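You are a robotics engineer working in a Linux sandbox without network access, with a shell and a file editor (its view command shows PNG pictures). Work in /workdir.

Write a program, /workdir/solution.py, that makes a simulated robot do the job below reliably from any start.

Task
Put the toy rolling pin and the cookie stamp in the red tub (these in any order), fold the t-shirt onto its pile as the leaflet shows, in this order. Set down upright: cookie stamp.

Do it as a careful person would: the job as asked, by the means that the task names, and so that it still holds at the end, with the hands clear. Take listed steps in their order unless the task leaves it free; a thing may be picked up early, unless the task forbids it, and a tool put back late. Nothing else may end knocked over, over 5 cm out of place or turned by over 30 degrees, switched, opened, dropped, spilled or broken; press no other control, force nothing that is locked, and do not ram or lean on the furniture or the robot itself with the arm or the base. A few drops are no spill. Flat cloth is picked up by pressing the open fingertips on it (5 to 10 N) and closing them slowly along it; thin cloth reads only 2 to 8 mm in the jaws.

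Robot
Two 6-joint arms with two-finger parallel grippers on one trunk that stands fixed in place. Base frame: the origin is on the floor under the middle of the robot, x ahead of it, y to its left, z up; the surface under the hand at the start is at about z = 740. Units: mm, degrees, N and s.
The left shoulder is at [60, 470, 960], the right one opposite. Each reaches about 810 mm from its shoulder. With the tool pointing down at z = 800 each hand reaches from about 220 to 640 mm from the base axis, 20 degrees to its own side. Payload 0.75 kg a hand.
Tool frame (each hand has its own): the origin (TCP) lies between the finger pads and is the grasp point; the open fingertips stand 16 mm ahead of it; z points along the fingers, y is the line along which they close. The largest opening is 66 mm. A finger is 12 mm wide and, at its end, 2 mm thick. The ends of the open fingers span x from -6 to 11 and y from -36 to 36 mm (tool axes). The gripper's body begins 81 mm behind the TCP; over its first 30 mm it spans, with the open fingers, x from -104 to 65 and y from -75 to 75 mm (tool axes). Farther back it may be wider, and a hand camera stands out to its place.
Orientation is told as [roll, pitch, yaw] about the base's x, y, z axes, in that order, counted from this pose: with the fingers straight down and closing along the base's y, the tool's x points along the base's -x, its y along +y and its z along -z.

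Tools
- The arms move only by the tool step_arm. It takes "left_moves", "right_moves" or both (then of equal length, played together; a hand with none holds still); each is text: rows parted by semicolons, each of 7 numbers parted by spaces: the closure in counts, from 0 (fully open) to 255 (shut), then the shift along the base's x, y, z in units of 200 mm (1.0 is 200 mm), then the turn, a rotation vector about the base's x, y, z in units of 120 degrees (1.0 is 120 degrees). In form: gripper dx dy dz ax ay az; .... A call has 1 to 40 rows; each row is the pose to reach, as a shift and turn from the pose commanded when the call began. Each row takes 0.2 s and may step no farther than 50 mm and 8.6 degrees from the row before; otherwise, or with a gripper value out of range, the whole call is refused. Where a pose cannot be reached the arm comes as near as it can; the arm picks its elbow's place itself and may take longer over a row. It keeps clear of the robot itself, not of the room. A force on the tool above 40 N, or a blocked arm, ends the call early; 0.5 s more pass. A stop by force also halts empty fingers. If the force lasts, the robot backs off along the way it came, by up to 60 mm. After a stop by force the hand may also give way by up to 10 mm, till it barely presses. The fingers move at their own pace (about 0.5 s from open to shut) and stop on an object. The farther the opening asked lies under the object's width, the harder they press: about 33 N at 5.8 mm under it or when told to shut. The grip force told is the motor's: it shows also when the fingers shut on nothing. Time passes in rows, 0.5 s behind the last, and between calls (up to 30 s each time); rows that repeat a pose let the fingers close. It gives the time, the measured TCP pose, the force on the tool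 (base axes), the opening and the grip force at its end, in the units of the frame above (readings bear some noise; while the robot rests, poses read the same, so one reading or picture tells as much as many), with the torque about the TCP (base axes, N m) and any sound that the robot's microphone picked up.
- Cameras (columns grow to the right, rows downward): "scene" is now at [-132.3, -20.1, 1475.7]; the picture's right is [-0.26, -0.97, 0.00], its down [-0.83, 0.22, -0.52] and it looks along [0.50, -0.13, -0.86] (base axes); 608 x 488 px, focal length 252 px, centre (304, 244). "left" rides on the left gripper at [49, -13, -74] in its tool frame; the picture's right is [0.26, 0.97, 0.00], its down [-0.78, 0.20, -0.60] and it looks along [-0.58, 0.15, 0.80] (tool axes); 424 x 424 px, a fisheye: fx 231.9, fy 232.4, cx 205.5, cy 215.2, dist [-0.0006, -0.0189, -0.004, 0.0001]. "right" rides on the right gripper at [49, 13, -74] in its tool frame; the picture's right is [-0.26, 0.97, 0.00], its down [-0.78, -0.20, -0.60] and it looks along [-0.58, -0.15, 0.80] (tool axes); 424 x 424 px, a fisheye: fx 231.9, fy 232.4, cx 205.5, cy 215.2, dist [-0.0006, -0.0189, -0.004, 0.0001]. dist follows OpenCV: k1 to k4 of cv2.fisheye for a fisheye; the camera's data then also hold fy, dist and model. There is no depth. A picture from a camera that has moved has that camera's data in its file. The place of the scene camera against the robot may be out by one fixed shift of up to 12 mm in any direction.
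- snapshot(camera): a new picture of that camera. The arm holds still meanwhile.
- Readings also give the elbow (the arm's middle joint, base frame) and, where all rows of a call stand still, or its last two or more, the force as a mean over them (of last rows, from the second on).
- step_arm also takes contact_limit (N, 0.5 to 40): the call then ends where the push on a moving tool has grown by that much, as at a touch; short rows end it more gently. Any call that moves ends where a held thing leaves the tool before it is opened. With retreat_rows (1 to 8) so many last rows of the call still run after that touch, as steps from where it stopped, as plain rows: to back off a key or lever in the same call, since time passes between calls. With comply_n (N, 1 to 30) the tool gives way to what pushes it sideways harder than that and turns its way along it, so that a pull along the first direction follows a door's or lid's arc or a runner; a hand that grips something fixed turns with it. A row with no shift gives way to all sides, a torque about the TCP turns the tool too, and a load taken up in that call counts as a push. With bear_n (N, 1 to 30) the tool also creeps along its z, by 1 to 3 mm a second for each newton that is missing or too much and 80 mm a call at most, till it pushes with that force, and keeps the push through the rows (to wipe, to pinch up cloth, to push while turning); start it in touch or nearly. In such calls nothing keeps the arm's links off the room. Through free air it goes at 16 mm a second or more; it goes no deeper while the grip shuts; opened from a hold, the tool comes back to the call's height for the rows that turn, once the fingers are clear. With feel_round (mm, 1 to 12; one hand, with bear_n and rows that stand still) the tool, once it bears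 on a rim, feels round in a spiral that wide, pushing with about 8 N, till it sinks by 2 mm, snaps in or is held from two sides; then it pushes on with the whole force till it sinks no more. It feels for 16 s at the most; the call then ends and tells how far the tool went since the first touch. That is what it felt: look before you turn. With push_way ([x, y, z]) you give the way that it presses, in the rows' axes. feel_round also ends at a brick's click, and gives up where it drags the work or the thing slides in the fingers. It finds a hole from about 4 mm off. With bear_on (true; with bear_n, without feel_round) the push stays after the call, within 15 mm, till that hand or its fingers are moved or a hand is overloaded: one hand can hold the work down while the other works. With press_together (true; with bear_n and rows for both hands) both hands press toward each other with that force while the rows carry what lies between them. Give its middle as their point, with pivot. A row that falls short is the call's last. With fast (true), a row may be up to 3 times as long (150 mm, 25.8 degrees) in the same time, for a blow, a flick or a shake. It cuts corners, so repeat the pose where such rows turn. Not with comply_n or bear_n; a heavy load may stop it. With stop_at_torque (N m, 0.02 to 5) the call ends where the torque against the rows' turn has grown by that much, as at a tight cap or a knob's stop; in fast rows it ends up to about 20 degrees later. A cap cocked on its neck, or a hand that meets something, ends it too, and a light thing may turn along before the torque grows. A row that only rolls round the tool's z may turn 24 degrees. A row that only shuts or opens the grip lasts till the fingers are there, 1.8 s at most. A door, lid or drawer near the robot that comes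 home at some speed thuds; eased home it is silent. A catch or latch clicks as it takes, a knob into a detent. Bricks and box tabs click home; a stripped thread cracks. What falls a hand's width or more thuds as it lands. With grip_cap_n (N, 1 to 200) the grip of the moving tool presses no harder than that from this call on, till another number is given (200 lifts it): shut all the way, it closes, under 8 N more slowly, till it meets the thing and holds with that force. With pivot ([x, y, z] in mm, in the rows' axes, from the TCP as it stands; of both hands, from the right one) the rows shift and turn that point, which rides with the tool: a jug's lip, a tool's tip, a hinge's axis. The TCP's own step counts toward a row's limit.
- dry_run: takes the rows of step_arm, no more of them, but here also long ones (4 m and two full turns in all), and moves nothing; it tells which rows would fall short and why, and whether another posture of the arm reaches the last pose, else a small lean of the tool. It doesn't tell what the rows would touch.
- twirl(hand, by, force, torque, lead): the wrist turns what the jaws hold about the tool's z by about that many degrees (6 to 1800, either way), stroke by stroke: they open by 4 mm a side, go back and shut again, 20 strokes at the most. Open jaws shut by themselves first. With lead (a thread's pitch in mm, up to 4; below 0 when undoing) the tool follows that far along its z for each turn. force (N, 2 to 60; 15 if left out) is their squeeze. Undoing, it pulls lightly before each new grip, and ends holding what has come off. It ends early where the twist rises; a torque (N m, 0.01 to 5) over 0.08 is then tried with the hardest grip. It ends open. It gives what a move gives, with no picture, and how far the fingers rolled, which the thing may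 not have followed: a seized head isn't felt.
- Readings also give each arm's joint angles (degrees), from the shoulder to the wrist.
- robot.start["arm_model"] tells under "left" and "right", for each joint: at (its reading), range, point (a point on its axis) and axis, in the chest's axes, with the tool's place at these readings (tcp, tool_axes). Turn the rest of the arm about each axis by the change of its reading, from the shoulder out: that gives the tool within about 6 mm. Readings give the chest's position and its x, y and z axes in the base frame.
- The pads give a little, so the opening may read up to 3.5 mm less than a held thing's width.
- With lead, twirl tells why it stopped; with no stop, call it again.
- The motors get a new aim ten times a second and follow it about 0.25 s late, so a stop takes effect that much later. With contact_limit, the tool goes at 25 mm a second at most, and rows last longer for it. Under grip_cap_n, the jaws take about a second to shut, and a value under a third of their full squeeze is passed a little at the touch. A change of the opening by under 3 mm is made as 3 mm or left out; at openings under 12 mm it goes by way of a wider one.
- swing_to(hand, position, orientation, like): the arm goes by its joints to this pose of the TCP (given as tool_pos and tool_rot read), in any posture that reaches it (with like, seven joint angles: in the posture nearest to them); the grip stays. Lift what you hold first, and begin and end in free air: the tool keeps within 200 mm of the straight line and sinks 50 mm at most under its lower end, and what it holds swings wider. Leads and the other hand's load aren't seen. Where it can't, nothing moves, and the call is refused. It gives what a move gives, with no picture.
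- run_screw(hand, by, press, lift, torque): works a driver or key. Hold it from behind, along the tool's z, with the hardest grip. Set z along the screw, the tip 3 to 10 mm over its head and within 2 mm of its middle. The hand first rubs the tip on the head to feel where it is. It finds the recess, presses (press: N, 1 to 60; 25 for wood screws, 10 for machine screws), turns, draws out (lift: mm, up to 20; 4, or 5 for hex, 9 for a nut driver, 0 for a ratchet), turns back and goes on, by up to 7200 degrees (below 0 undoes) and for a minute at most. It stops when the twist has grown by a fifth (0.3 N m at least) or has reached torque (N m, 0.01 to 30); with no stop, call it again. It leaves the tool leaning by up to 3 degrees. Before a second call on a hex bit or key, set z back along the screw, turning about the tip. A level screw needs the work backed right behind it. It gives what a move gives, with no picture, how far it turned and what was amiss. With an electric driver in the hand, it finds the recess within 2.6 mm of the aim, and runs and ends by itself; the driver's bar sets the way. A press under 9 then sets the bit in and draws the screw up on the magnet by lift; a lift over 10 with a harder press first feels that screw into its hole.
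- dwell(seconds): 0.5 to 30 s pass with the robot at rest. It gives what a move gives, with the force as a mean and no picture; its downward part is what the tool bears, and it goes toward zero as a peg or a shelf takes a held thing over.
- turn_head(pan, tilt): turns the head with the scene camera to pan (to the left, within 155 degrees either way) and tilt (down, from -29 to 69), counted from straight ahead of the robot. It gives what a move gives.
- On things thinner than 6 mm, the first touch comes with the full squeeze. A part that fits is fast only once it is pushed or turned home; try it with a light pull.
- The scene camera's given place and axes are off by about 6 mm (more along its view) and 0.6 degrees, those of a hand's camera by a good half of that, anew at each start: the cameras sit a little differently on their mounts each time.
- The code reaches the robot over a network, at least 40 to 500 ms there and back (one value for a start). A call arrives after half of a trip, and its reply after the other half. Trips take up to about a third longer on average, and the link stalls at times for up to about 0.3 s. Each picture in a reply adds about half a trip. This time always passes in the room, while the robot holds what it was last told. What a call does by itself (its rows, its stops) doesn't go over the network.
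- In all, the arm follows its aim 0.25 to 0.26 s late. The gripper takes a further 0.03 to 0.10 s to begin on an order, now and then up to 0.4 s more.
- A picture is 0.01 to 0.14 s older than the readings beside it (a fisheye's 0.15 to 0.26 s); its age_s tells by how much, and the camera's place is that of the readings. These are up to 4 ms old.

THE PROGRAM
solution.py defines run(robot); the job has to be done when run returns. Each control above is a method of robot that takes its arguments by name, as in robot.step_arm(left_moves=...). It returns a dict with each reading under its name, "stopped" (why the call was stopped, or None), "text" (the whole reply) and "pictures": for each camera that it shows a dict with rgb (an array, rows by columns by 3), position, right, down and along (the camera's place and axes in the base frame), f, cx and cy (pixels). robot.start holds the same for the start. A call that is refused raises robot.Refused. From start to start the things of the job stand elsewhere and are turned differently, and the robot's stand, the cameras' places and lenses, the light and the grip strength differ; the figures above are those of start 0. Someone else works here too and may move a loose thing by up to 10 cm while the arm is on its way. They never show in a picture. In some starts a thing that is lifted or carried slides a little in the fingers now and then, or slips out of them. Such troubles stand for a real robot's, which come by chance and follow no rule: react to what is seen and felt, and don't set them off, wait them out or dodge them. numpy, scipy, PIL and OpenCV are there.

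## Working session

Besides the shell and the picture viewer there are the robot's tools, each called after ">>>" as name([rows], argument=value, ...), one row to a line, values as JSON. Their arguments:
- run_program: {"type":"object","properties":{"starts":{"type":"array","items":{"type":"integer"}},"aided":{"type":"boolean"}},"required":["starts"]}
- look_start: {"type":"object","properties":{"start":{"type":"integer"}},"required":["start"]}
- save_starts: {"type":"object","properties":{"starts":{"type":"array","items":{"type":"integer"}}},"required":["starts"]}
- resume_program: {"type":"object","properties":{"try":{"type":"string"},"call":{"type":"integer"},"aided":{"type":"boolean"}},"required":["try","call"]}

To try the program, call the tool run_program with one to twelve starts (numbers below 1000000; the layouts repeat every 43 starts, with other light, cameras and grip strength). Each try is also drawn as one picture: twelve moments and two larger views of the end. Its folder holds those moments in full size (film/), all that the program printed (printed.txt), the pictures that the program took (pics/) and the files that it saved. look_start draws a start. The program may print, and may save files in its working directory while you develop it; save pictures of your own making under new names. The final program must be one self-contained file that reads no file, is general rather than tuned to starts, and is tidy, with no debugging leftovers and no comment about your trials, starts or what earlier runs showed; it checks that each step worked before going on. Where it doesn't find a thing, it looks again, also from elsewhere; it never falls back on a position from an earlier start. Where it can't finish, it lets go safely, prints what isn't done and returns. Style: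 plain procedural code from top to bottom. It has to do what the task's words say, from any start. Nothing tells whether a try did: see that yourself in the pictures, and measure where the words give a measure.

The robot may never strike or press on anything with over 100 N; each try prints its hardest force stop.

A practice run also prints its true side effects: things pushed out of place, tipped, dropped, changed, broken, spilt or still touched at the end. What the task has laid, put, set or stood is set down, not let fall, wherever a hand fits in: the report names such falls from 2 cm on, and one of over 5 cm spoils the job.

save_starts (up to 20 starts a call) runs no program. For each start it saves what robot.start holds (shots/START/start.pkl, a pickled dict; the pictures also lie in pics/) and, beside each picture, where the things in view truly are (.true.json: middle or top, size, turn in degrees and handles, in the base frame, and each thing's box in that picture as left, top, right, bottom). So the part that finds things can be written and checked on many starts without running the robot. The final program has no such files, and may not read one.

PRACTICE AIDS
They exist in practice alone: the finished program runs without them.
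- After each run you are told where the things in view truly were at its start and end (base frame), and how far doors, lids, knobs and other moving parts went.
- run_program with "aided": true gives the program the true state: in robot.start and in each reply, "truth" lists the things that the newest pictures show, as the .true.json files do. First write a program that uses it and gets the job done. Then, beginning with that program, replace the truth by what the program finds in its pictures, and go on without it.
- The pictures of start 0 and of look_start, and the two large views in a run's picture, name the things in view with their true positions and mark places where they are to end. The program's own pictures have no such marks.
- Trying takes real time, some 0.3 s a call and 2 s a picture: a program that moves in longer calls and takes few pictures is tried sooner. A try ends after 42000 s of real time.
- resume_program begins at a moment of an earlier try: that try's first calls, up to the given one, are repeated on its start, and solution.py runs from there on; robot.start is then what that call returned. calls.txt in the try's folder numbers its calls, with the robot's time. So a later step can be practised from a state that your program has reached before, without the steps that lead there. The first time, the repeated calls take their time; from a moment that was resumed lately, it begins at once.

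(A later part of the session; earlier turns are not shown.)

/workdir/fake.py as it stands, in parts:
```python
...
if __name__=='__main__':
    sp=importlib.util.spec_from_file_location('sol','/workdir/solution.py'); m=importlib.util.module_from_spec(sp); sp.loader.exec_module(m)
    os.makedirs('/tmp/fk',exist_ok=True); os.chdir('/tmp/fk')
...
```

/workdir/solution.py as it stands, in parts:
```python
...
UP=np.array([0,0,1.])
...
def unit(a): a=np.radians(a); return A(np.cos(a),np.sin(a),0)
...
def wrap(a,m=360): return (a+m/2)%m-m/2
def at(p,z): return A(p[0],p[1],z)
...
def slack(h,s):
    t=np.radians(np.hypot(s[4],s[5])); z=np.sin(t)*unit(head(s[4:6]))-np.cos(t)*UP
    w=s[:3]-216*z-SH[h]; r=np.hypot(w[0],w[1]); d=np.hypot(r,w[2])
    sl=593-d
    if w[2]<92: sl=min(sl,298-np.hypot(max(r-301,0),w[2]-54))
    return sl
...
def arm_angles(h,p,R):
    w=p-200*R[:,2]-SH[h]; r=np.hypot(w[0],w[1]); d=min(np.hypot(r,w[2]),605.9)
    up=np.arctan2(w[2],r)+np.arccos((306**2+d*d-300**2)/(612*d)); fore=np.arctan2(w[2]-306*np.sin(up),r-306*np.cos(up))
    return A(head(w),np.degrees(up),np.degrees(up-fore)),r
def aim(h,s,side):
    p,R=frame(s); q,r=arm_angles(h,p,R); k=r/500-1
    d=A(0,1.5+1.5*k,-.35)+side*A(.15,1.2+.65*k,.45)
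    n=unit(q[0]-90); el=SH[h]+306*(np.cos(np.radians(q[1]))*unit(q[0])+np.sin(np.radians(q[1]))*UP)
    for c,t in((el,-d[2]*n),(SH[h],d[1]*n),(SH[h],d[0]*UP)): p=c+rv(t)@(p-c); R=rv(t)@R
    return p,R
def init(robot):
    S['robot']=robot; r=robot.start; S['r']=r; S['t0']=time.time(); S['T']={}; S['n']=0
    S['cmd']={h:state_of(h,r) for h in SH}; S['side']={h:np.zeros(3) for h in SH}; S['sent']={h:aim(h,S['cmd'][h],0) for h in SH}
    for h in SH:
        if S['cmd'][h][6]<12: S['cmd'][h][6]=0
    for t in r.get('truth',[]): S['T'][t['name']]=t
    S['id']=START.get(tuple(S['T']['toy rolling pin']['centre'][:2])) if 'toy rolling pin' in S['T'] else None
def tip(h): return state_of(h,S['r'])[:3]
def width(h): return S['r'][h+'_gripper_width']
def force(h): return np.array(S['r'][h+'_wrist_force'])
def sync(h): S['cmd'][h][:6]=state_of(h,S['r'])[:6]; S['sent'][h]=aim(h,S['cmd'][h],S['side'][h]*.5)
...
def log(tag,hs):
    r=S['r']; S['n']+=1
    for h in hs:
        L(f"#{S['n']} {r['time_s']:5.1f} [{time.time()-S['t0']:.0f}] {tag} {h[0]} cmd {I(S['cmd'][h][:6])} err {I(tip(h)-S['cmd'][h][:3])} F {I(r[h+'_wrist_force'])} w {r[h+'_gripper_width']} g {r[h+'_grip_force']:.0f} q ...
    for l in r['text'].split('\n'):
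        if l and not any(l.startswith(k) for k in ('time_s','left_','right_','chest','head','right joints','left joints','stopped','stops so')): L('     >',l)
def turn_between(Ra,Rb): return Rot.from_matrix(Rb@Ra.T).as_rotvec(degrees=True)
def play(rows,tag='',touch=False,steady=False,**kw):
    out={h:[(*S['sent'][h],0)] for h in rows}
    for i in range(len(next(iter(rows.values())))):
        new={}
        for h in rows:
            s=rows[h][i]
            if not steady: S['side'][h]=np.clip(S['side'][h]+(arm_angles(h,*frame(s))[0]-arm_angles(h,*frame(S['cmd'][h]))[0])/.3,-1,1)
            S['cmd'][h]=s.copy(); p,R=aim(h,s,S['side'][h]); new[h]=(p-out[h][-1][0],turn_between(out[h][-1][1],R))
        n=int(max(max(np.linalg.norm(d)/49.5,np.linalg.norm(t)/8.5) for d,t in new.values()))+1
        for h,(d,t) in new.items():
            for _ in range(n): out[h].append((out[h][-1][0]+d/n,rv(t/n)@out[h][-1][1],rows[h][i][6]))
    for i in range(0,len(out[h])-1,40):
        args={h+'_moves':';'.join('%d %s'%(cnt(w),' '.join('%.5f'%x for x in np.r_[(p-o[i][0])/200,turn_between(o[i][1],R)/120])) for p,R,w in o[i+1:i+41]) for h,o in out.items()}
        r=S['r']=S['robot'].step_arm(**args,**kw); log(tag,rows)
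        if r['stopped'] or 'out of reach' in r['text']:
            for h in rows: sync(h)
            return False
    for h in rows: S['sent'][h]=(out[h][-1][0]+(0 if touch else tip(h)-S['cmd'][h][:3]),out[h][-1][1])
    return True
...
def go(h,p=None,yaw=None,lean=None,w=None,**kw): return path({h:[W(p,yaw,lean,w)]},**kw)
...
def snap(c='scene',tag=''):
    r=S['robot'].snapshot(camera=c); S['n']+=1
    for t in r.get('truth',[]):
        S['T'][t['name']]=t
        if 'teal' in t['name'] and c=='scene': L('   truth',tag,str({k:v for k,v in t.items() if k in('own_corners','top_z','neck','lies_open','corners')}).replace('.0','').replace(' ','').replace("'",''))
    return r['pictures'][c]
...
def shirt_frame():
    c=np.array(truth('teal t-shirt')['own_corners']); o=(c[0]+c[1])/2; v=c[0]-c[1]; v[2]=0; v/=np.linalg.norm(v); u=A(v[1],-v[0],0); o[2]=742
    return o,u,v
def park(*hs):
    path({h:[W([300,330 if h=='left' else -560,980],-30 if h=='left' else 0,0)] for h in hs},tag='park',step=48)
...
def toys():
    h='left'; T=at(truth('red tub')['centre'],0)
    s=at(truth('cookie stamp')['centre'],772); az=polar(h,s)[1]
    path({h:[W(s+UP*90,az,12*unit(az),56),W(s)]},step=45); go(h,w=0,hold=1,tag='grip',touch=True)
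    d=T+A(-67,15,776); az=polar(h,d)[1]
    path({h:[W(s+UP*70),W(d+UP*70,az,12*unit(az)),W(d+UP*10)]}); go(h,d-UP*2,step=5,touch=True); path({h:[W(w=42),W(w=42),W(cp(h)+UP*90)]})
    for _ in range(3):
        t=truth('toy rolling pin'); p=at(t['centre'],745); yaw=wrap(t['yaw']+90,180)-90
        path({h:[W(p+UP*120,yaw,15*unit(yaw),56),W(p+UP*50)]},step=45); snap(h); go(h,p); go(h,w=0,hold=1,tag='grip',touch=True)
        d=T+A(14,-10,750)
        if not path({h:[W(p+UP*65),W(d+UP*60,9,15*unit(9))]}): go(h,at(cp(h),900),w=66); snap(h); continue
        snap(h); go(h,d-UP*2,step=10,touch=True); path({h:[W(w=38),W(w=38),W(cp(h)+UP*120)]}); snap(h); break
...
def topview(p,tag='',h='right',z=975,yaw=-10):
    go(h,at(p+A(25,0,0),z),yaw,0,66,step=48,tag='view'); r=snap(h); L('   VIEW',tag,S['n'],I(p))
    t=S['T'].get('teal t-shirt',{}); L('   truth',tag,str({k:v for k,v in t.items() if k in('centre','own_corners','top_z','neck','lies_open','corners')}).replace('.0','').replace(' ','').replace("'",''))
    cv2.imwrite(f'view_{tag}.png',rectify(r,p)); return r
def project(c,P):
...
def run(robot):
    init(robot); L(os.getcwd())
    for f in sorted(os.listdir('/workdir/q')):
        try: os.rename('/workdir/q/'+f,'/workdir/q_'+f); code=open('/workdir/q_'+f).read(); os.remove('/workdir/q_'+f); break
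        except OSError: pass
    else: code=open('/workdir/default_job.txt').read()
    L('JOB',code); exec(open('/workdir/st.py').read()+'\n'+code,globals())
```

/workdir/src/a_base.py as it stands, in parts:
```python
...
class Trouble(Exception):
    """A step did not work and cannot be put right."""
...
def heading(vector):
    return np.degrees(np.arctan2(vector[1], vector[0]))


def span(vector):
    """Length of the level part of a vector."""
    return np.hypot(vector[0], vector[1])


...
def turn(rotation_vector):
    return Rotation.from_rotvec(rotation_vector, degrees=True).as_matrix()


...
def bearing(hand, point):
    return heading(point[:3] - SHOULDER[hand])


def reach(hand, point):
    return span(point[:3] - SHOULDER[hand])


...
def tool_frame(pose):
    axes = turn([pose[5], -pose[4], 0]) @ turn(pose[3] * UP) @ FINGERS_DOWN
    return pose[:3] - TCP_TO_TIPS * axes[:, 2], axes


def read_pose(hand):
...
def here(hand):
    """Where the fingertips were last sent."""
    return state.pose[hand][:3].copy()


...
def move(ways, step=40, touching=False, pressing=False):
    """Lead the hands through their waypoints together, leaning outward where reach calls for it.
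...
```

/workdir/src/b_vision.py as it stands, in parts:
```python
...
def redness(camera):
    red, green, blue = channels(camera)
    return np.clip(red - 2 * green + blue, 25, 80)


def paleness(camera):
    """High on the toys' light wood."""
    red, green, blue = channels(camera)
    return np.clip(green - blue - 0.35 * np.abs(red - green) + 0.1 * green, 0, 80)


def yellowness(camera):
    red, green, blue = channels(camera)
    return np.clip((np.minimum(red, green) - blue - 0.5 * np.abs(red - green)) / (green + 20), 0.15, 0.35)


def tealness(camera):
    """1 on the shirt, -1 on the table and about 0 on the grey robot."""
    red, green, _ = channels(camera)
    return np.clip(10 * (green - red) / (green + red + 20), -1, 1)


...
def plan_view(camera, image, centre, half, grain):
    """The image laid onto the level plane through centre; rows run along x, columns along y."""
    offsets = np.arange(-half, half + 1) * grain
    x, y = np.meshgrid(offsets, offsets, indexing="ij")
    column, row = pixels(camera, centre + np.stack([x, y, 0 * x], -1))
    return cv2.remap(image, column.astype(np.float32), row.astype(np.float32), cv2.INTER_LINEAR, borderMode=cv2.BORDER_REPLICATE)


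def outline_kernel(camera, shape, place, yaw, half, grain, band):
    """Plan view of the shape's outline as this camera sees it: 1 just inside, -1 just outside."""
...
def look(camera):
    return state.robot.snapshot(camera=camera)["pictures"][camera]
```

View /workdir/v/a.png

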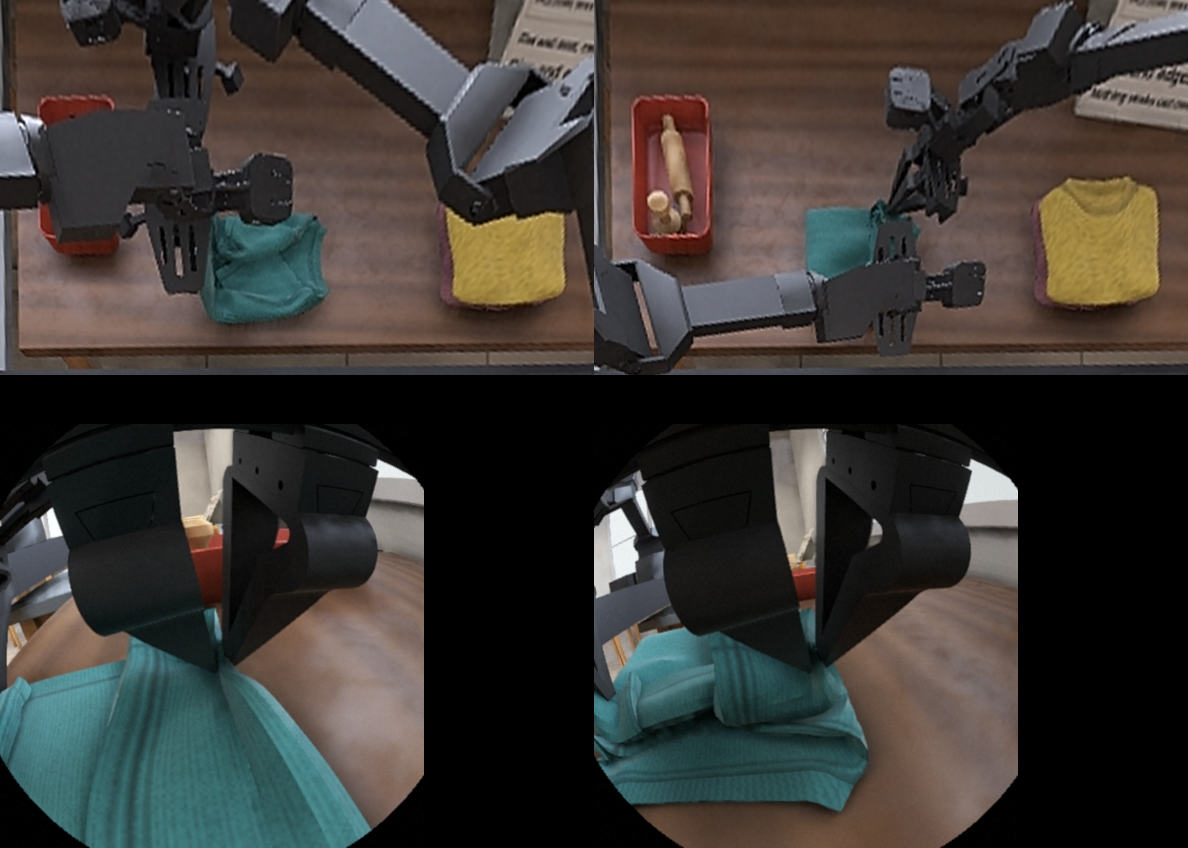

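```bash
cd /workdir/src; cat > c_toys.py <<'E'
# ---------------------------------------------------------------- toys

TOYS = {
    "cookie stamp": SimpleNamespace(shape=STAMP, middle=31, grip=32, width=27, radius=70, twist=0, spot=(-67, 15, 0)),
    "rolling pin": SimpleNamespace(shape=PIN, middle=16, grip=6, width=31, radius=100, twist=90, spot=(14, -10, 9)),
}
GOOD_FIT = 0.55


def search(what, finder):
    """What finder makes of the head camera's picture, trying other head poses if it is unsure."""
    park(*HANDS)
    for pan, tilt in (None, None), (-15, 50), (5, 55), (-35, 55), (-15, 62):
        if pan is not None:
            state.reply = state.robot.turn_head(pan=pan, tilt=tilt)
        found = finder(look("scene"))
        if found is not None and found.fit > GOOD_FIT:
            return found
    raise Trouble(f"the {what} is not to be seen")


def find_tub():
    return search("red tub", lambda camera: match(camera, redness(camera), TUB, at((500, 150), TUB_RIM), 0, 300, 90, 150))


def find_toy(name, tub):
    toy, middle = TOYS[name], at(tub.place - (60, 60, 0), TABLE + TOYS[name].middle)
    return search(name, lambda camera: match(camera, paleness(camera), toy.shape, middle, 0, 240, toy.twist, toy.radius))


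def pick(toy, found):
    """Look at the toy from close by, grip it and tell whether it is in the jaws."""
    for _ in range(3):
        outward = bearing("left", found.place)
        yaw = outward + 20 + wrap(found.yaw - outward - 20, 180) if toy.twist else outward
        grip = at(found.place, TABLE + toy.grip)
        move({"left": [way(at(grip, TABLE + 130), yaw, 13 * unit(yaw), 58), way(grip + 48 * UP)]})
        camera = look("left")
        seen = match(camera, paleness(camera), toy.shape, found.place, found.yaw, 45, toy.twist / 4, toy.radius)
        if seen.fit < GOOD_FIT:
            return False
        moved, found = span(seen.place - found.place), seen
        if moved < 30:
            break
    yaw += wrap(found.yaw - yaw, 180) if toy.twist else 0
    grip = at(found.place, grip[2])
    if move({"left": [way(grip + 40 * UP, yaw, 13 * unit(yaw)), way(grip)]}, step=20):
        move({"left": [way(opening=0), way()]}, touching=True)
    if abs(gap("left") - toy.width) < 5:
        return True
    move({"left": [way(opening=58), way(), way(here("left") + 80 * UP)]})
    return False


def spot_in(tub, toy):
    along, across, yaw = toy.spot
    return at(tub.place + along * unit(tub.yaw) + across * unit(tub.yaw + 90), TUB_FLOOR + toy.middle), tub.yaw + yaw


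def set_in_tub(toy, tub):
    """Carry the held toy just over the rim and set it down; tell whether it then stands there."""
    clear = TUB_RIM + 12 + toy.grip
    spot, yaw = spot_in(tub, toy)
    hand_yaw = yaw if toy.twist else bearing("left", spot)
    move({"left": [way(at(here("left"), clear)), way(at(spot, clear), hand_yaw, 13 * unit(hand_yaw))]}, step=30)
    if gap("left") < toy.width - 8:
        return False
    camera = look("left")
    tub = match(camera, redness(camera), TUB, tub.place, tub.yaw, 45, 10, 150)
    held = match(camera, paleness(camera), toy.shape, here("left") + (toy.middle - toy.grip) * UP, yaw, 40, 0, toy.radius)
    spot, yaw = spot_in(tub, toy)
    slid = (held.place - here("left")) @ unit(hand_yaw) if toy.twist and held.fit > GOOD_FIT else 0
    hand_yaw = yaw if toy.twist else hand_yaw
    low = at(spot - slid * unit(hand_yaw), TUB_FLOOR + toy.grip - 2)
    move({"left": [way(at(low, clear), hand_yaw), way(low + 12 * UP)]}, step=15)
    go("left", low, step=5, touching=True)
    kept = gap("left") > toy.width - 8
    move({"left": [way(opening=toy.width + 11), way(), way(at(low, TUB_RIM + 80))]}, step=25)
    camera = look("left")
    return kept and match(camera, paleness(camera), toy.shape, spot, yaw, 25, toy.twist / 4, toy.radius).fit > GOOD_FIT


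def put_in_tub(name):
    for _ in range(6):
        tub = find_tub()
        if pick(TOYS[name], find_toy(name, tub)) and set_in_tub(TOYS[name], tub):
            return
    raise Trouble(f"the {name} could not be set in the tub")


E
cat > d_shirt.py <<'E'
# ---------------------------------------------------------------- cloth

P = dict(f=0.5, inset=14, dy=27, ws=36, cs=45, wh=44, vh=10, uh=20, ch=25, lean=42, zend=14, hi=5,
         mode="P", ui=16, ins=12, gap=45, hz=26, back=58)


def trace_shirt(camera, z):
    """The outline of the largest teal patch on the table."""
    middle, half, grain = at((450, -200), z), 400, 1.5
    patch = (plan_view(camera, tealness(camera), middle, half, grain) > 0.5).astype(np.uint8)
    contours = cv2.findContours(patch, cv2.RETR_EXTERNAL, cv2.CHAIN_APPROX_NONE)[0]
    if not contours:
        return None
    contour = max(contours, key=cv2.contourArea)
    area = cv2.contourArea(contour) * grain**2
    points = middle + state.bias + grain * np.c_[contour[:, 0, ::-1] - half, np.zeros(len(contour))]
    return SimpleNamespace(points=points, area=area, fit=area / 25000)


def shirt_outline():
    return search("t-shirt", lambda camera: trace_shirt(camera, CLOTH + 3)).points


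def farthest(points, direction):
    height = points @ direction / np.linalg.norm(direction)
    return points[height > height.max() - 1.5].mean(0)


def edge(points, along, outward, start, end):
    """Middle and heading of the outline's outward side between two shares of its length."""
    length, out = points @ along, points @ outward
    share = (length - length.min()) / np.ptp(length)
    stretch = (share > start) & (share < end)
    side = stretch & (out > (out[stretch].min() + out[stretch].max()) / 2)
    slope = np.polyfit(length[side], out[side], 1)[0]
    return points[side].mean(0), heading(along + slope * outward)


def flat_shirt(camera, origin, guess, yaw, shift, twist, radius):
    """Where the spread shirt's point origin lies, and which way its collar points."""
    shape = [SHIRT[0] - at(origin, 0)]
    found = match(camera, tealness(camera), shape, at(guess - state.bias, CLOTH + 1), yaw, shift, twist, radius)
    found.place = at(found.place + state.bias, CLOTH)
    found.outline = [found.place + shape[0] @ turn(found.yaw * UP).T][0]
    found.point = lambda u, v: found.place + (u - origin[0]) * unit(found.yaw) + (v - origin[1]) * unit(found.yaw + 90)
    return found


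def find_flat_shirt():
    return search("t-shirt", lambda camera: flat_shirt(camera, (200, 0), at((500, -150), 0), 0, 250, 45, 300))


def outward_side(hand, point, yaw):
    """Of the two level directions square to the jaws' travel, the one away from the shoulder."""
    outward = bearing(hand, point)
    return unit(outward + wrap(yaw - outward, 180))


def grip_pose(hand, point, yaw, opening, most_lean):
    """A pose with both fingertips flat on the cloth, turned from yaw only as far as reach needs."""
    to_outward = wrap(bearing(hand, point) - yaw, 180)
    for share in np.linspace(0, 1, 21):
        angle = yaw + share * to_outward
        for lean in range(0, (most_lean if share < 1 else 44) + 1, 2):
            pose = way(at(point, TABLE - 10), angle, lean * outward_side(hand, point, angle), opening)
            if slack(hand, pose) >= 0:
                break
        if slack(hand, pose) >= 0:
            break
    pose[2] = point[2] + 8 * np.sin(np.radians(lean))
    return pose


def hover(grips, outline):
    """Bring the fingers just over their places and correct these by the cloth's outline seen from there."""
    move({hand: [way(pose[:3] + 75 * UP, pose[3], pose[4:6].tolist() + [0], pose[6]), way(pose[:3] + 28 * UP)]
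          for hand, pose in grips.items()}, step=45)
    shifts = []
    for hand, pose in grips.items():
        camera, point = look(hand), at(pose, CLOTH + 3)
        seen = match(camera, tealness(camera), [at(outline[0], 0) * 0 + (outline - point) * (1, 1, 0)], point, 0, 30, 0, 95, band=14)
        if seen.fit > 0.4:
            pose[:3] += seen.place - point
            shifts.append(seen.place - point)
    if shifts:
        state.bias += 0.6 * np.mean(shifts, 0)


def press(grips, force):
    """Lower the fingers onto the cloth; gives the points to aim at so that they press with that force."""
    move({hand: [way(pose[:3] + 14 * UP), way(pose[:3] - 5 * UP)] for hand, pose in grips.items()}, step=10, touching=True)
    return {hand: here(hand) - UP * np.clip((force - state.reply[hand + "_wrist_force"][2]) / 0.7, -3, 12) for hand in grips}


def pinch(grips, outline, thickness=2.7):
    """Pinch the cloth through all its plies; the grips are corrected to where that was."""
    hover(grips, outline)
    open_grips = dict(grips)
    for attempt in range(3):
        low = press(open_grips, 8 + 3 * attempt)
        closing = ((0, 1), (1.2, 0.75), (0, 0.5), (1.2, 0.25), (0, 0), (-1.2, 0), (-2.4, 0), (-3.6, 0))
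        if not move({hand: [way(low[hand] - deeper * UP, opening=share * pose[6]) for deeper, share in closing]
                     for hand, pose in open_grips.items()}, step=12, pressing=True):
            move({hand: [way(opening=0), way(), way()] for hand in open_grips}, pressing=True)
        open_grips = {hand: pose for hand, pose in open_grips.items() if gap(hand) < (thickness if attempt < 1 else 1.4)}
        if not open_grips:
            return
        move({hand: [way(opening=pose[6]), way(), way(pose[:3] + 20 * UP)] for hand, pose in open_grips.items()}, step=20)
    raise Trouble("the t-shirt could not be pinched")


def carry(ways, step):
    if not move(ways, step) or min(gap(hand) for hand in ways) < 1:
        raise Trouble("the t-shirt did not stay in the fingers")


def let_go(away, opening=26):
    """Open the jaws and draw the fingers out of the cloth, each hand toward its own side."""
    move({hand: [way(opening=opening), way(here(hand) + 0.5 * UP), way(here(hand) + 12 * side + 12 * UP),
                 way(here(hand) + 20 * side + 48 * UP), way(here(hand) + 20 * side - 40 * unit(bearing(hand, here(hand))) + 115 * UP)]
          for hand, side in away.items()}, step=25, touching=True)


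def slide_within_reach(shirt):
    """Slide the spread shirt leftward under the fingertips if the left hand could not hold its hem well."""
    fold = shirt.point(22, 86)
    shift = np.array([-np.clip(fold[0] - 292, 0, 31), -62 - fold[1], 0])
    if shift[1] < 15:
        return shirt
    spot = shirt.point(36, 122)
    grips = {"left": grip_pose("left", spot, bearing("left", spot), 40, 42)}
    hover(grips, shirt.outline)
    low, pose = press(grips, 7)["left"], grips["left"]
    move({"left": [way(low), way(low - 4 * UP + 1.1 * shift, pose[3] - 0.12 * shift[1], 0.6 * at(pose[4:6], 0))]}, step=14, pressing=True)
    return find_flat_shirt()


def turn_down_first_side(shirt, tub, front):
    """Lift the shirt by one fold line and lay it face down before the robot, that side falling in."""
    grips = {"left": grip_pose("left", shirt.point(22, 86), shirt.yaw, 40, 25)}
    pinch(grips, shirt.outline)
    hem, shoulder = at(grips["left"], CLOTH), shirt.point(337, 92)
    pull = np.clip(1.4 * (reach("right", shoulder) - 650), 0, max(hem[0] - 280, 0)) * unit(heading(hem - shoulder))
    carry({"left": [way(hem + pull + 14 * UP, lean=0 if span(pull) > 20 else None)]}, step=20)
    shirt = flat_shirt(look("scene"), (337, -60), shirt.point(337, -60) + pull, shirt.yaw, 50, 20, 200)
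    grips["right"] = grip_pose("right", shirt.point(337, 92), shirt.yaw + 5, 40, 36)
    pinch({"right": grips["right"]}, shirt.outline)

    hem, shoulder = read_pose("left")[:3], grips["right"][:3]
    half, first_yaw = span(shoulder - hem) / 2 + 1, heading(shoulder - hem)
    hem_y = tub.place[1] + state.bias[1] - 112
    end = at((max(front + 5, 320 - 0.1 * max(hem_y, 0)), hem_y - 22 - half), CLOTH)
    start, aside, ahead = (hem + shoulder) / 2, unit(first_yaw - 90), unit(0)

    def line(middle, yaw, height, lean=0):
        centre, turned = at(middle, CLOTH + height), yaw - first_yaw
        return (way(centre - half * unit(yaw), grips["left"][3] + turned, lean * unit(yaw + 90)),
                way(centre + half * unit(yaw), grips["right"][3] + turned, lean / 2 * unit(yaw + 90)))

    hung, far = start + 50 * aside, end + 322 * ahead
    lift = [line(start, first_yaw, 40), line(start + 30 * aside, first_yaw, 160), line(hung, first_yaw - 15, 270),
            line(hung, first_yaw - 30, 340), line((hung + far) / 2, first_yaw / 2 - 60, 345), line(far, -90, 335)]
    lay = [line(end + out * ahead, -90, height, lean)
           for out, height, lean in ((312, 305, 0), (257, 275, 10), (172, 217, 20), (82, 130, 20), (22, 57, 20), (0, 16, 20))]
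    for lines in lift, lay:
        carry(dict(zip(HANDS, zip(*lines))), step=30)
    let_go({hand: -ahead for hand in HANDS})


def fold_second_side():
    """Bring the far side and its sleeve over toward the robot."""
    outline = shirt_outline()
    near, yaw = edge(outline, unit(-90), unit(180), 0.15, 0.8)
    along, across = unit(yaw), unit(yaw + 90)
    length = (outline - farthest(outline, -along)) @ along
    corner = farthest(outline[length < 120], across - along)
    side = (edge(outline, along, across, 0.2, 0.45)[0] - near) @ across
    sleeve = outline[((outline - near) @ across > side + 22) & (length > 150)]
    if len(sleeve) < 20:
        raise Trouble("the second sleeve does not lie spread out")
    tip, under = farthest(sleeve, across + 0.4 * along), farthest(sleeve, 0.5 * across - along)
    cuff = under + P["f"] * (tip - under) - P["inset"] * unit(heading(tip - under) + 90)
    if "point" in P:
        cuff = tip + P["point"][0] * along + P["point"][1] * across
    points = {"left": corner + P["uh"] * along - P["vh"] * across, "right": cuff}
    grips = {"left": grip_pose("left", at(points["left"], CLOTH), yaw, P["wh"], 25),
             "right": grip_pose("right", at(cuff, CLOTH), yaw + 180 + P["dy"], P["ws"], 25)}
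    panel = {hand: (points[hand] - near) @ across - 175 for hand in HANDS}
    note("second", yaw, side, panel, tip - near, under - near, corner - near)
    pinch(grips, outline)
    ways = {}
    for hand, spare, turned in ("left", P["ch"], 0), ("right", P["cs"], P["dy"]):
        pose, travel = grips[hand], 2 * panel[hand] - spare
        ways[hand] = [way(at(pose[:3] - share * travel * across, CLOTH + height * (travel / 2 + P["hi"] + 12) + P["zend"] * max(2 * share - 1, 0)),
                          pose[3] - 2 * share * turned * P.get("unturn", 0), max(share - 0.25, 0) / 0.75 * P["lean"] * across)
                      for share, height in ((0.05, 0.3), (0.25, 0.8), (0.5, 0.95), (0.75, 0.68), (1, 0))]
    carry(ways, step=20)
    let_go({hand: -across for hand in HANDS})


def fold_hem_up(tub):
    """Take the hem by its corners and lay it up to the collar."""
    outline = shirt_outline()
    (near, near_yaw), (far, far_yaw) = (edge(outline, unit(-90), unit(side), 0.1, 0.7) for side in (180, 0))
    yaw = (near_yaw + far_yaw) / 2
    along, across = unit(yaw), unit(yaw + 90)
    points = {hand: at(farthest(outline, side * across - along) + P["ui"] * along - side * (P["ins"] - 2) * across, CLOTH)
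              for hand, side in (("left", -1), ("right", 1))}
    note("hem", yaw, (far - near) @ across, np.ptp(outline @ along), points)
    grips = {"left": grip_pose("left", points["left"], yaw, 44, 25), "right": grip_pose("right", points["right"], yaw + 180, 44, 32)}
    pinch({"left": grips["left"]}, outline)
    carry({"left": [way(at(grips["left"], CLOTH + 6), lean=at(grips["left"][4:6], 0) + 25 * across)]}, step=20)
    pinch({"right": grips["right"]}, outline)

    middle, collar = at((grips["left"] + grips["right"]) / 2, CLOTH), farthest(outline, along)
    drag = max(0, min(tub.place[1] + state.bias[1] - 150, 30) - 203 - collar[1])

    def both(forward, height, back_lean):
        return (way(at(grips["left"][:3] + forward * along, CLOTH + height), lean=25 * across),
                way(at(grips["right"][:3] + forward * along, CLOTH + height), lean=-back_lean * along))

    rise = [both(2, 30, 15), both(15, 80, 0), both(50 - drag, 125, 0), both(150 - drag, 170, 0)]
    carry(dict(zip(HANDS, zip(*rise))), step=22)
    end = (collar - middle) @ along - drag
    hanging = trace_shirt(look("scene"), CLOTH + 3)
    seen = np.max((hanging.points - middle) @ along) if hanging else np.inf
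    note("apex", drag, end, seen)
    end = (seen if abs(seen - end) < 35 else end) - P["gap"]
    radius = (end + drag) / 2
    fall = [both(end - 0.55 * radius, 0.85 * radius, 14), both(end - 0.2 * radius, 0.5 * radius + 10, 28), both(end, P["hz"], 35)]
    carry(dict(zip(HANDS, zip(*fall))), step=22)
    let_go({hand: along for hand in HANDS}, opening=30)


def find_pile():
    pile = search("pile", lambda camera: match(camera, yellowness(camera), PILE, at((420, -520), PILE_TOP - 13), 0, 260, 45, 150))
    pile.place = pile.place + state.bias
    return pile


def turn_over_onto_pile():
    """Lift the packet by its fold and lay it on the pile, collar first, the other side up."""
    pile, outline = find_pile(), shirt_outline()
    fold, fold_yaw = edge(outline, unit(0), unit(90), 0.15, 0.85)
    along, across = unit(fold_yaw - 90), unit(fold_yaw)
    body = outline[(outline - fold) @ along < 100]
    point = fold + 14 * along + ((body @ across).min() + np.ptp(body @ across) / 2 - fold @ across) * across
    length = np.max((outline - fold) @ along)
    note("packet", fold_yaw, np.ptp(body @ across), length)
    grip = grip_pose("right", at(point, CLOTH + 4), fold_yaw, 56, 36)
    turned = wrap(pile.yaw - fold_yaw - 90)

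    near_edge = pile.place - 80 * unit(pile.yaw)
    move({"right": [way(at(near_edge, PILE_TOP + 100), grip[3] + turned, 0, OPEN), way(at(near_edge, PILE_TOP + 45))]})
    camera = look("right")
    seen = match(camera, yellowness(camera), [PILE[0] + (80, 0, 0)], near_edge, pile.yaw, 35, 0, 130)
    if seen.fit > GOOD_FIT:
        pile.place = pile.place + seen.place - near_edge
    go("right", at(near_edge, PILE_TOP + 100))

    pinch({"right": grip}, outline, thickness=4.5)
    forward, hang = unit(pile.yaw), length - 14
    carry({"right": [way(at(grip[:3] + out * along, CLOTH + height), lean=0 if out > 150 else None)
                     for out, height in ((5, 48), (50, 138), (120, 218), (160, 248))]}, step=25)
    end = at(pile.place - P["back"] * forward, PILE_TOP)
    carry({"right": [way(end + (hang + 5) * forward + (hang + 40) * UP, grip[3] + turned, 0)]}, step=30)
    carry({"right": [way(end + (hang - 5) * forward + hang * UP), way(end + 0.6 * hang * forward + 0.72 * hang * UP),
                     way(end + 0.25 * hang * forward + 0.4 * hang * UP), way(end + 14 * UP)]}, step=20)
    let_go({"right": -0.6 * forward}, opening=30)
    return pile


E
cat > e_run.py <<'E'
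# ---------------------------------------------------------------- the job

def begin(robot):
    state.robot, state.reply, state.bias = robot, robot.start, np.zeros(3)
    state.pose = {hand: read_pose(hand) for hand in HANDS}
    state.drag = {hand: np.zeros(3) for hand in HANDS}
    state.sent = {hand: aim(hand, state.pose[hand], 0) for hand in HANDS}


def run(robot):
    begin(robot)
E
cat > z_dev.py <<'E'


# ================================================================ development harness
import os, time, traceback
def L(*a):
    with open('log.txt','a') as f: print(*a,file=f)
def I(x):
    if isinstance(x,dict): return {k[0]:I(v) for k,v in x.items()}
    if isinstance(x,str): return x
    return np.round(np.asarray(x,float)).astype(int).tolist()
def J(*a): return ' '.join(str(I(x)) for x in a).replace(', ',',').replace("'",'')
def note(*a): L('  N',J(*a))
D=SimpleNamespace(n=0,T={},t0=time.time(),m=0,ims=[])
def caller():
    return '<'.join([f.name for f in traceback.extract_stack()[::-1] if f.name not in ('caller','step_arm','play','move','go','<module>','run','<lambda>','match','snapshot','look','wrapper') and 'solution' in f.filename or f.filename=='<string>' and f.name!='<module>'][:2])
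class Logged:
    def __init__(s,r): s.r=r; s.start=r.start; s.Refused=r.Refused
    def keep(s,r):
        D.n+=1
        for t in r.get('truth',[]): D.T[t['name']]=t
        return r
    def snapshot(s,**k): return s.keep(s.r.snapshot(**k))
    def turn_head(s,**k): L('head',k); return s.keep(s.r.turn_head(**k))
    def step_arm(s,**k):
        r=s.keep(s.r.step_arm(**k)); old=state.reply; state.reply=r
        for h in HANDS:
            if h+'_moves' in k: L(f"#{D.n} {r['time_s']:.0f} [{time.time()-D.t0:.0f}] {caller()} {h[0]}",J(state.pose[h][:6],'e',read_pose(h)[:3]-here(h),'F',r[h+'_wrist_force']),'w',gap(h),J('q',r[h+'_joint angles']),'!! '+r['stopped'] if r['stopped'] else '')
        for l in r['text'].split('\n'):
            if l and not any(l.startswith(k) for k in ('time_s','left_','right_','chest','head','right joints','left joints','stopped','stops so')): L('  !>',l)
        return r
_match=match
def match(camera,image,shape,place,yaw,shift,twist,radius,band=10):
    m=_match(camera,image,shape,place,yaw,shift,twist,radius,band); D.m+=1
    L(f'  M{D.m} #{D.n}',caller(),J(m.place,m.yaw,'d',(m.place-place)[:2]),'fit %.2f'%m.fit)
    g=radius*1.15/100; im=np.stack([plan_view(camera,np.ascontiguousarray(camera['rgb'][...,c]),m.place,100,g) for c in(2,1,0)],-1)
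    k=outline_kernel(camera,shape,m.place,m.yaw,100,g,.1); im[k<0]=(255,0,255); im[98:103,100]=im[100,98:103]=255; im=im[::-1,::-1].copy()
    cv2.putText(im,f'M{D.m} {m.fit:.2f}',(2,12),0,.45,(0,255,255),1); D.ims.append(im)
    ims=D.ims+[im*0]*(-len(D.ims)%9); cv2.imwrite('matches.png',np.vstack([np.hstack(ims[i:i+9]) for i in range(0,len(ims),9)]))
    return m
def joints(h,s):
    p,R=tool_frame(s); w=p-200*R[:,2]-SHOULDER[h]; az=heading(w); (_,e1,_),r=arm_angles(h,s); e1=np.radians(e1)
    f=w-306*(np.cos(e1)*unit(az)+np.sin(e1)*UP); f/=np.linalg.norm(f)
    n=unit(az+90); m=np.cross(f,R[:,2]); q6=np.degrees(np.arctan2(np.linalg.norm(m),f@R[:,2])); m/=np.linalg.norm(m)
    q5=np.degrees(np.arctan2(np.cross(n,m)@f,n@m)); q7=np.degrees(np.arctan2(np.cross(m,R[:,1])@R[:,2],m@R[:,1]))
    return az,78.8-np.degrees(e1),q5,q6,q7,r
_play=play
def play(poses,*a):
    for h,ps in poses.items():
        q=np.array([joints(h,s) for s in ps]); bad=(np.abs(q[:,4])>168)|(q[:,3]<10)|(q[:,3]>122)|(q[:,5]<130)|(np.abs(q[:,2])>100)
        if bad.any(): L('  ! wrist',caller(),h,J(q[bad.argmax()],ps[bad.argmax()]))
        sl=[slack(h,s) for s in ps]
        if min(sl)<-4: L('  ! short',caller(),h,J(min(sl),ps[np.argmin(sl)]))
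    return _play(poses,*a)
def shirt_truth(tag):
    t=D.T.get('teal t-shirt',{}); L('  T',tag,D.n,J(*[x for k in('top_z','corners','own_corners','neck') if k in t for x in(k[:3],t[k])]))
def view(tag,z=742,yaw=-10):
    park('left','right'); o=trace_shirt(look('scene'),z+3).points; p=at((o.min(0)+o.max(0))/2,z)
    go('right',at(p+(25,0,0),z+250),yaw,0,66,step=48); c=look('right'); shirt_truth(tag)
    im=np.stack([plan_view(c,np.ascontiguousarray(c['rgb'][...,k]),p+6*UP,240,1.) for k in(2,1,0)],-1)[::-1,::-1][70:411].copy()
    im[20::50,::5]=255; im[::5,40::50]=255; cv2.imwrite(f'view_{tag}.png',im); park('right')
def wake():
    for h in HANDS:
        if state.pose[h][6]<12: state.pose[h][6]=0
    move({h:[way(here(h)+UP*25),way(here(h))] for h in HANDS})
def run(robot):
    begin(Logged(robot)); L(os.getcwd())
    for f in sorted(os.listdir('/workdir/q')):
        try: os.rename('/workdir/q/'+f,'/workdir/q_'+f); code=open('/workdir/q_'+f).read(); os.remove('/workdir/q_'+f); break
        except OSError: pass
    else: code=open('/workdir/default_job.txt').read()
    L('JOB',code)
    try: exec(code,globals())
    except Trouble as e: L('TROUBLE',e); print('TROUBLE',e)
    except Exception: L('TROUBLE',traceback.format_exc()); print(traceback.format_exc()[-400:])
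E
cd /workdir; cat > mk.sh <<'E'
#!/bin/bash
cd /workdir
cat src/[a-e]_*.py > solution.py
[ "$1" = final ] || cat src/z_dev.py >> solution.py
python3 -m py_compile solution.py
E
./mk.sh; echo "put_in_tub('cookie stamp'); put_in_tub('rolling pin'); park('left')" > default_job.txt
```

```text
(no output)
```

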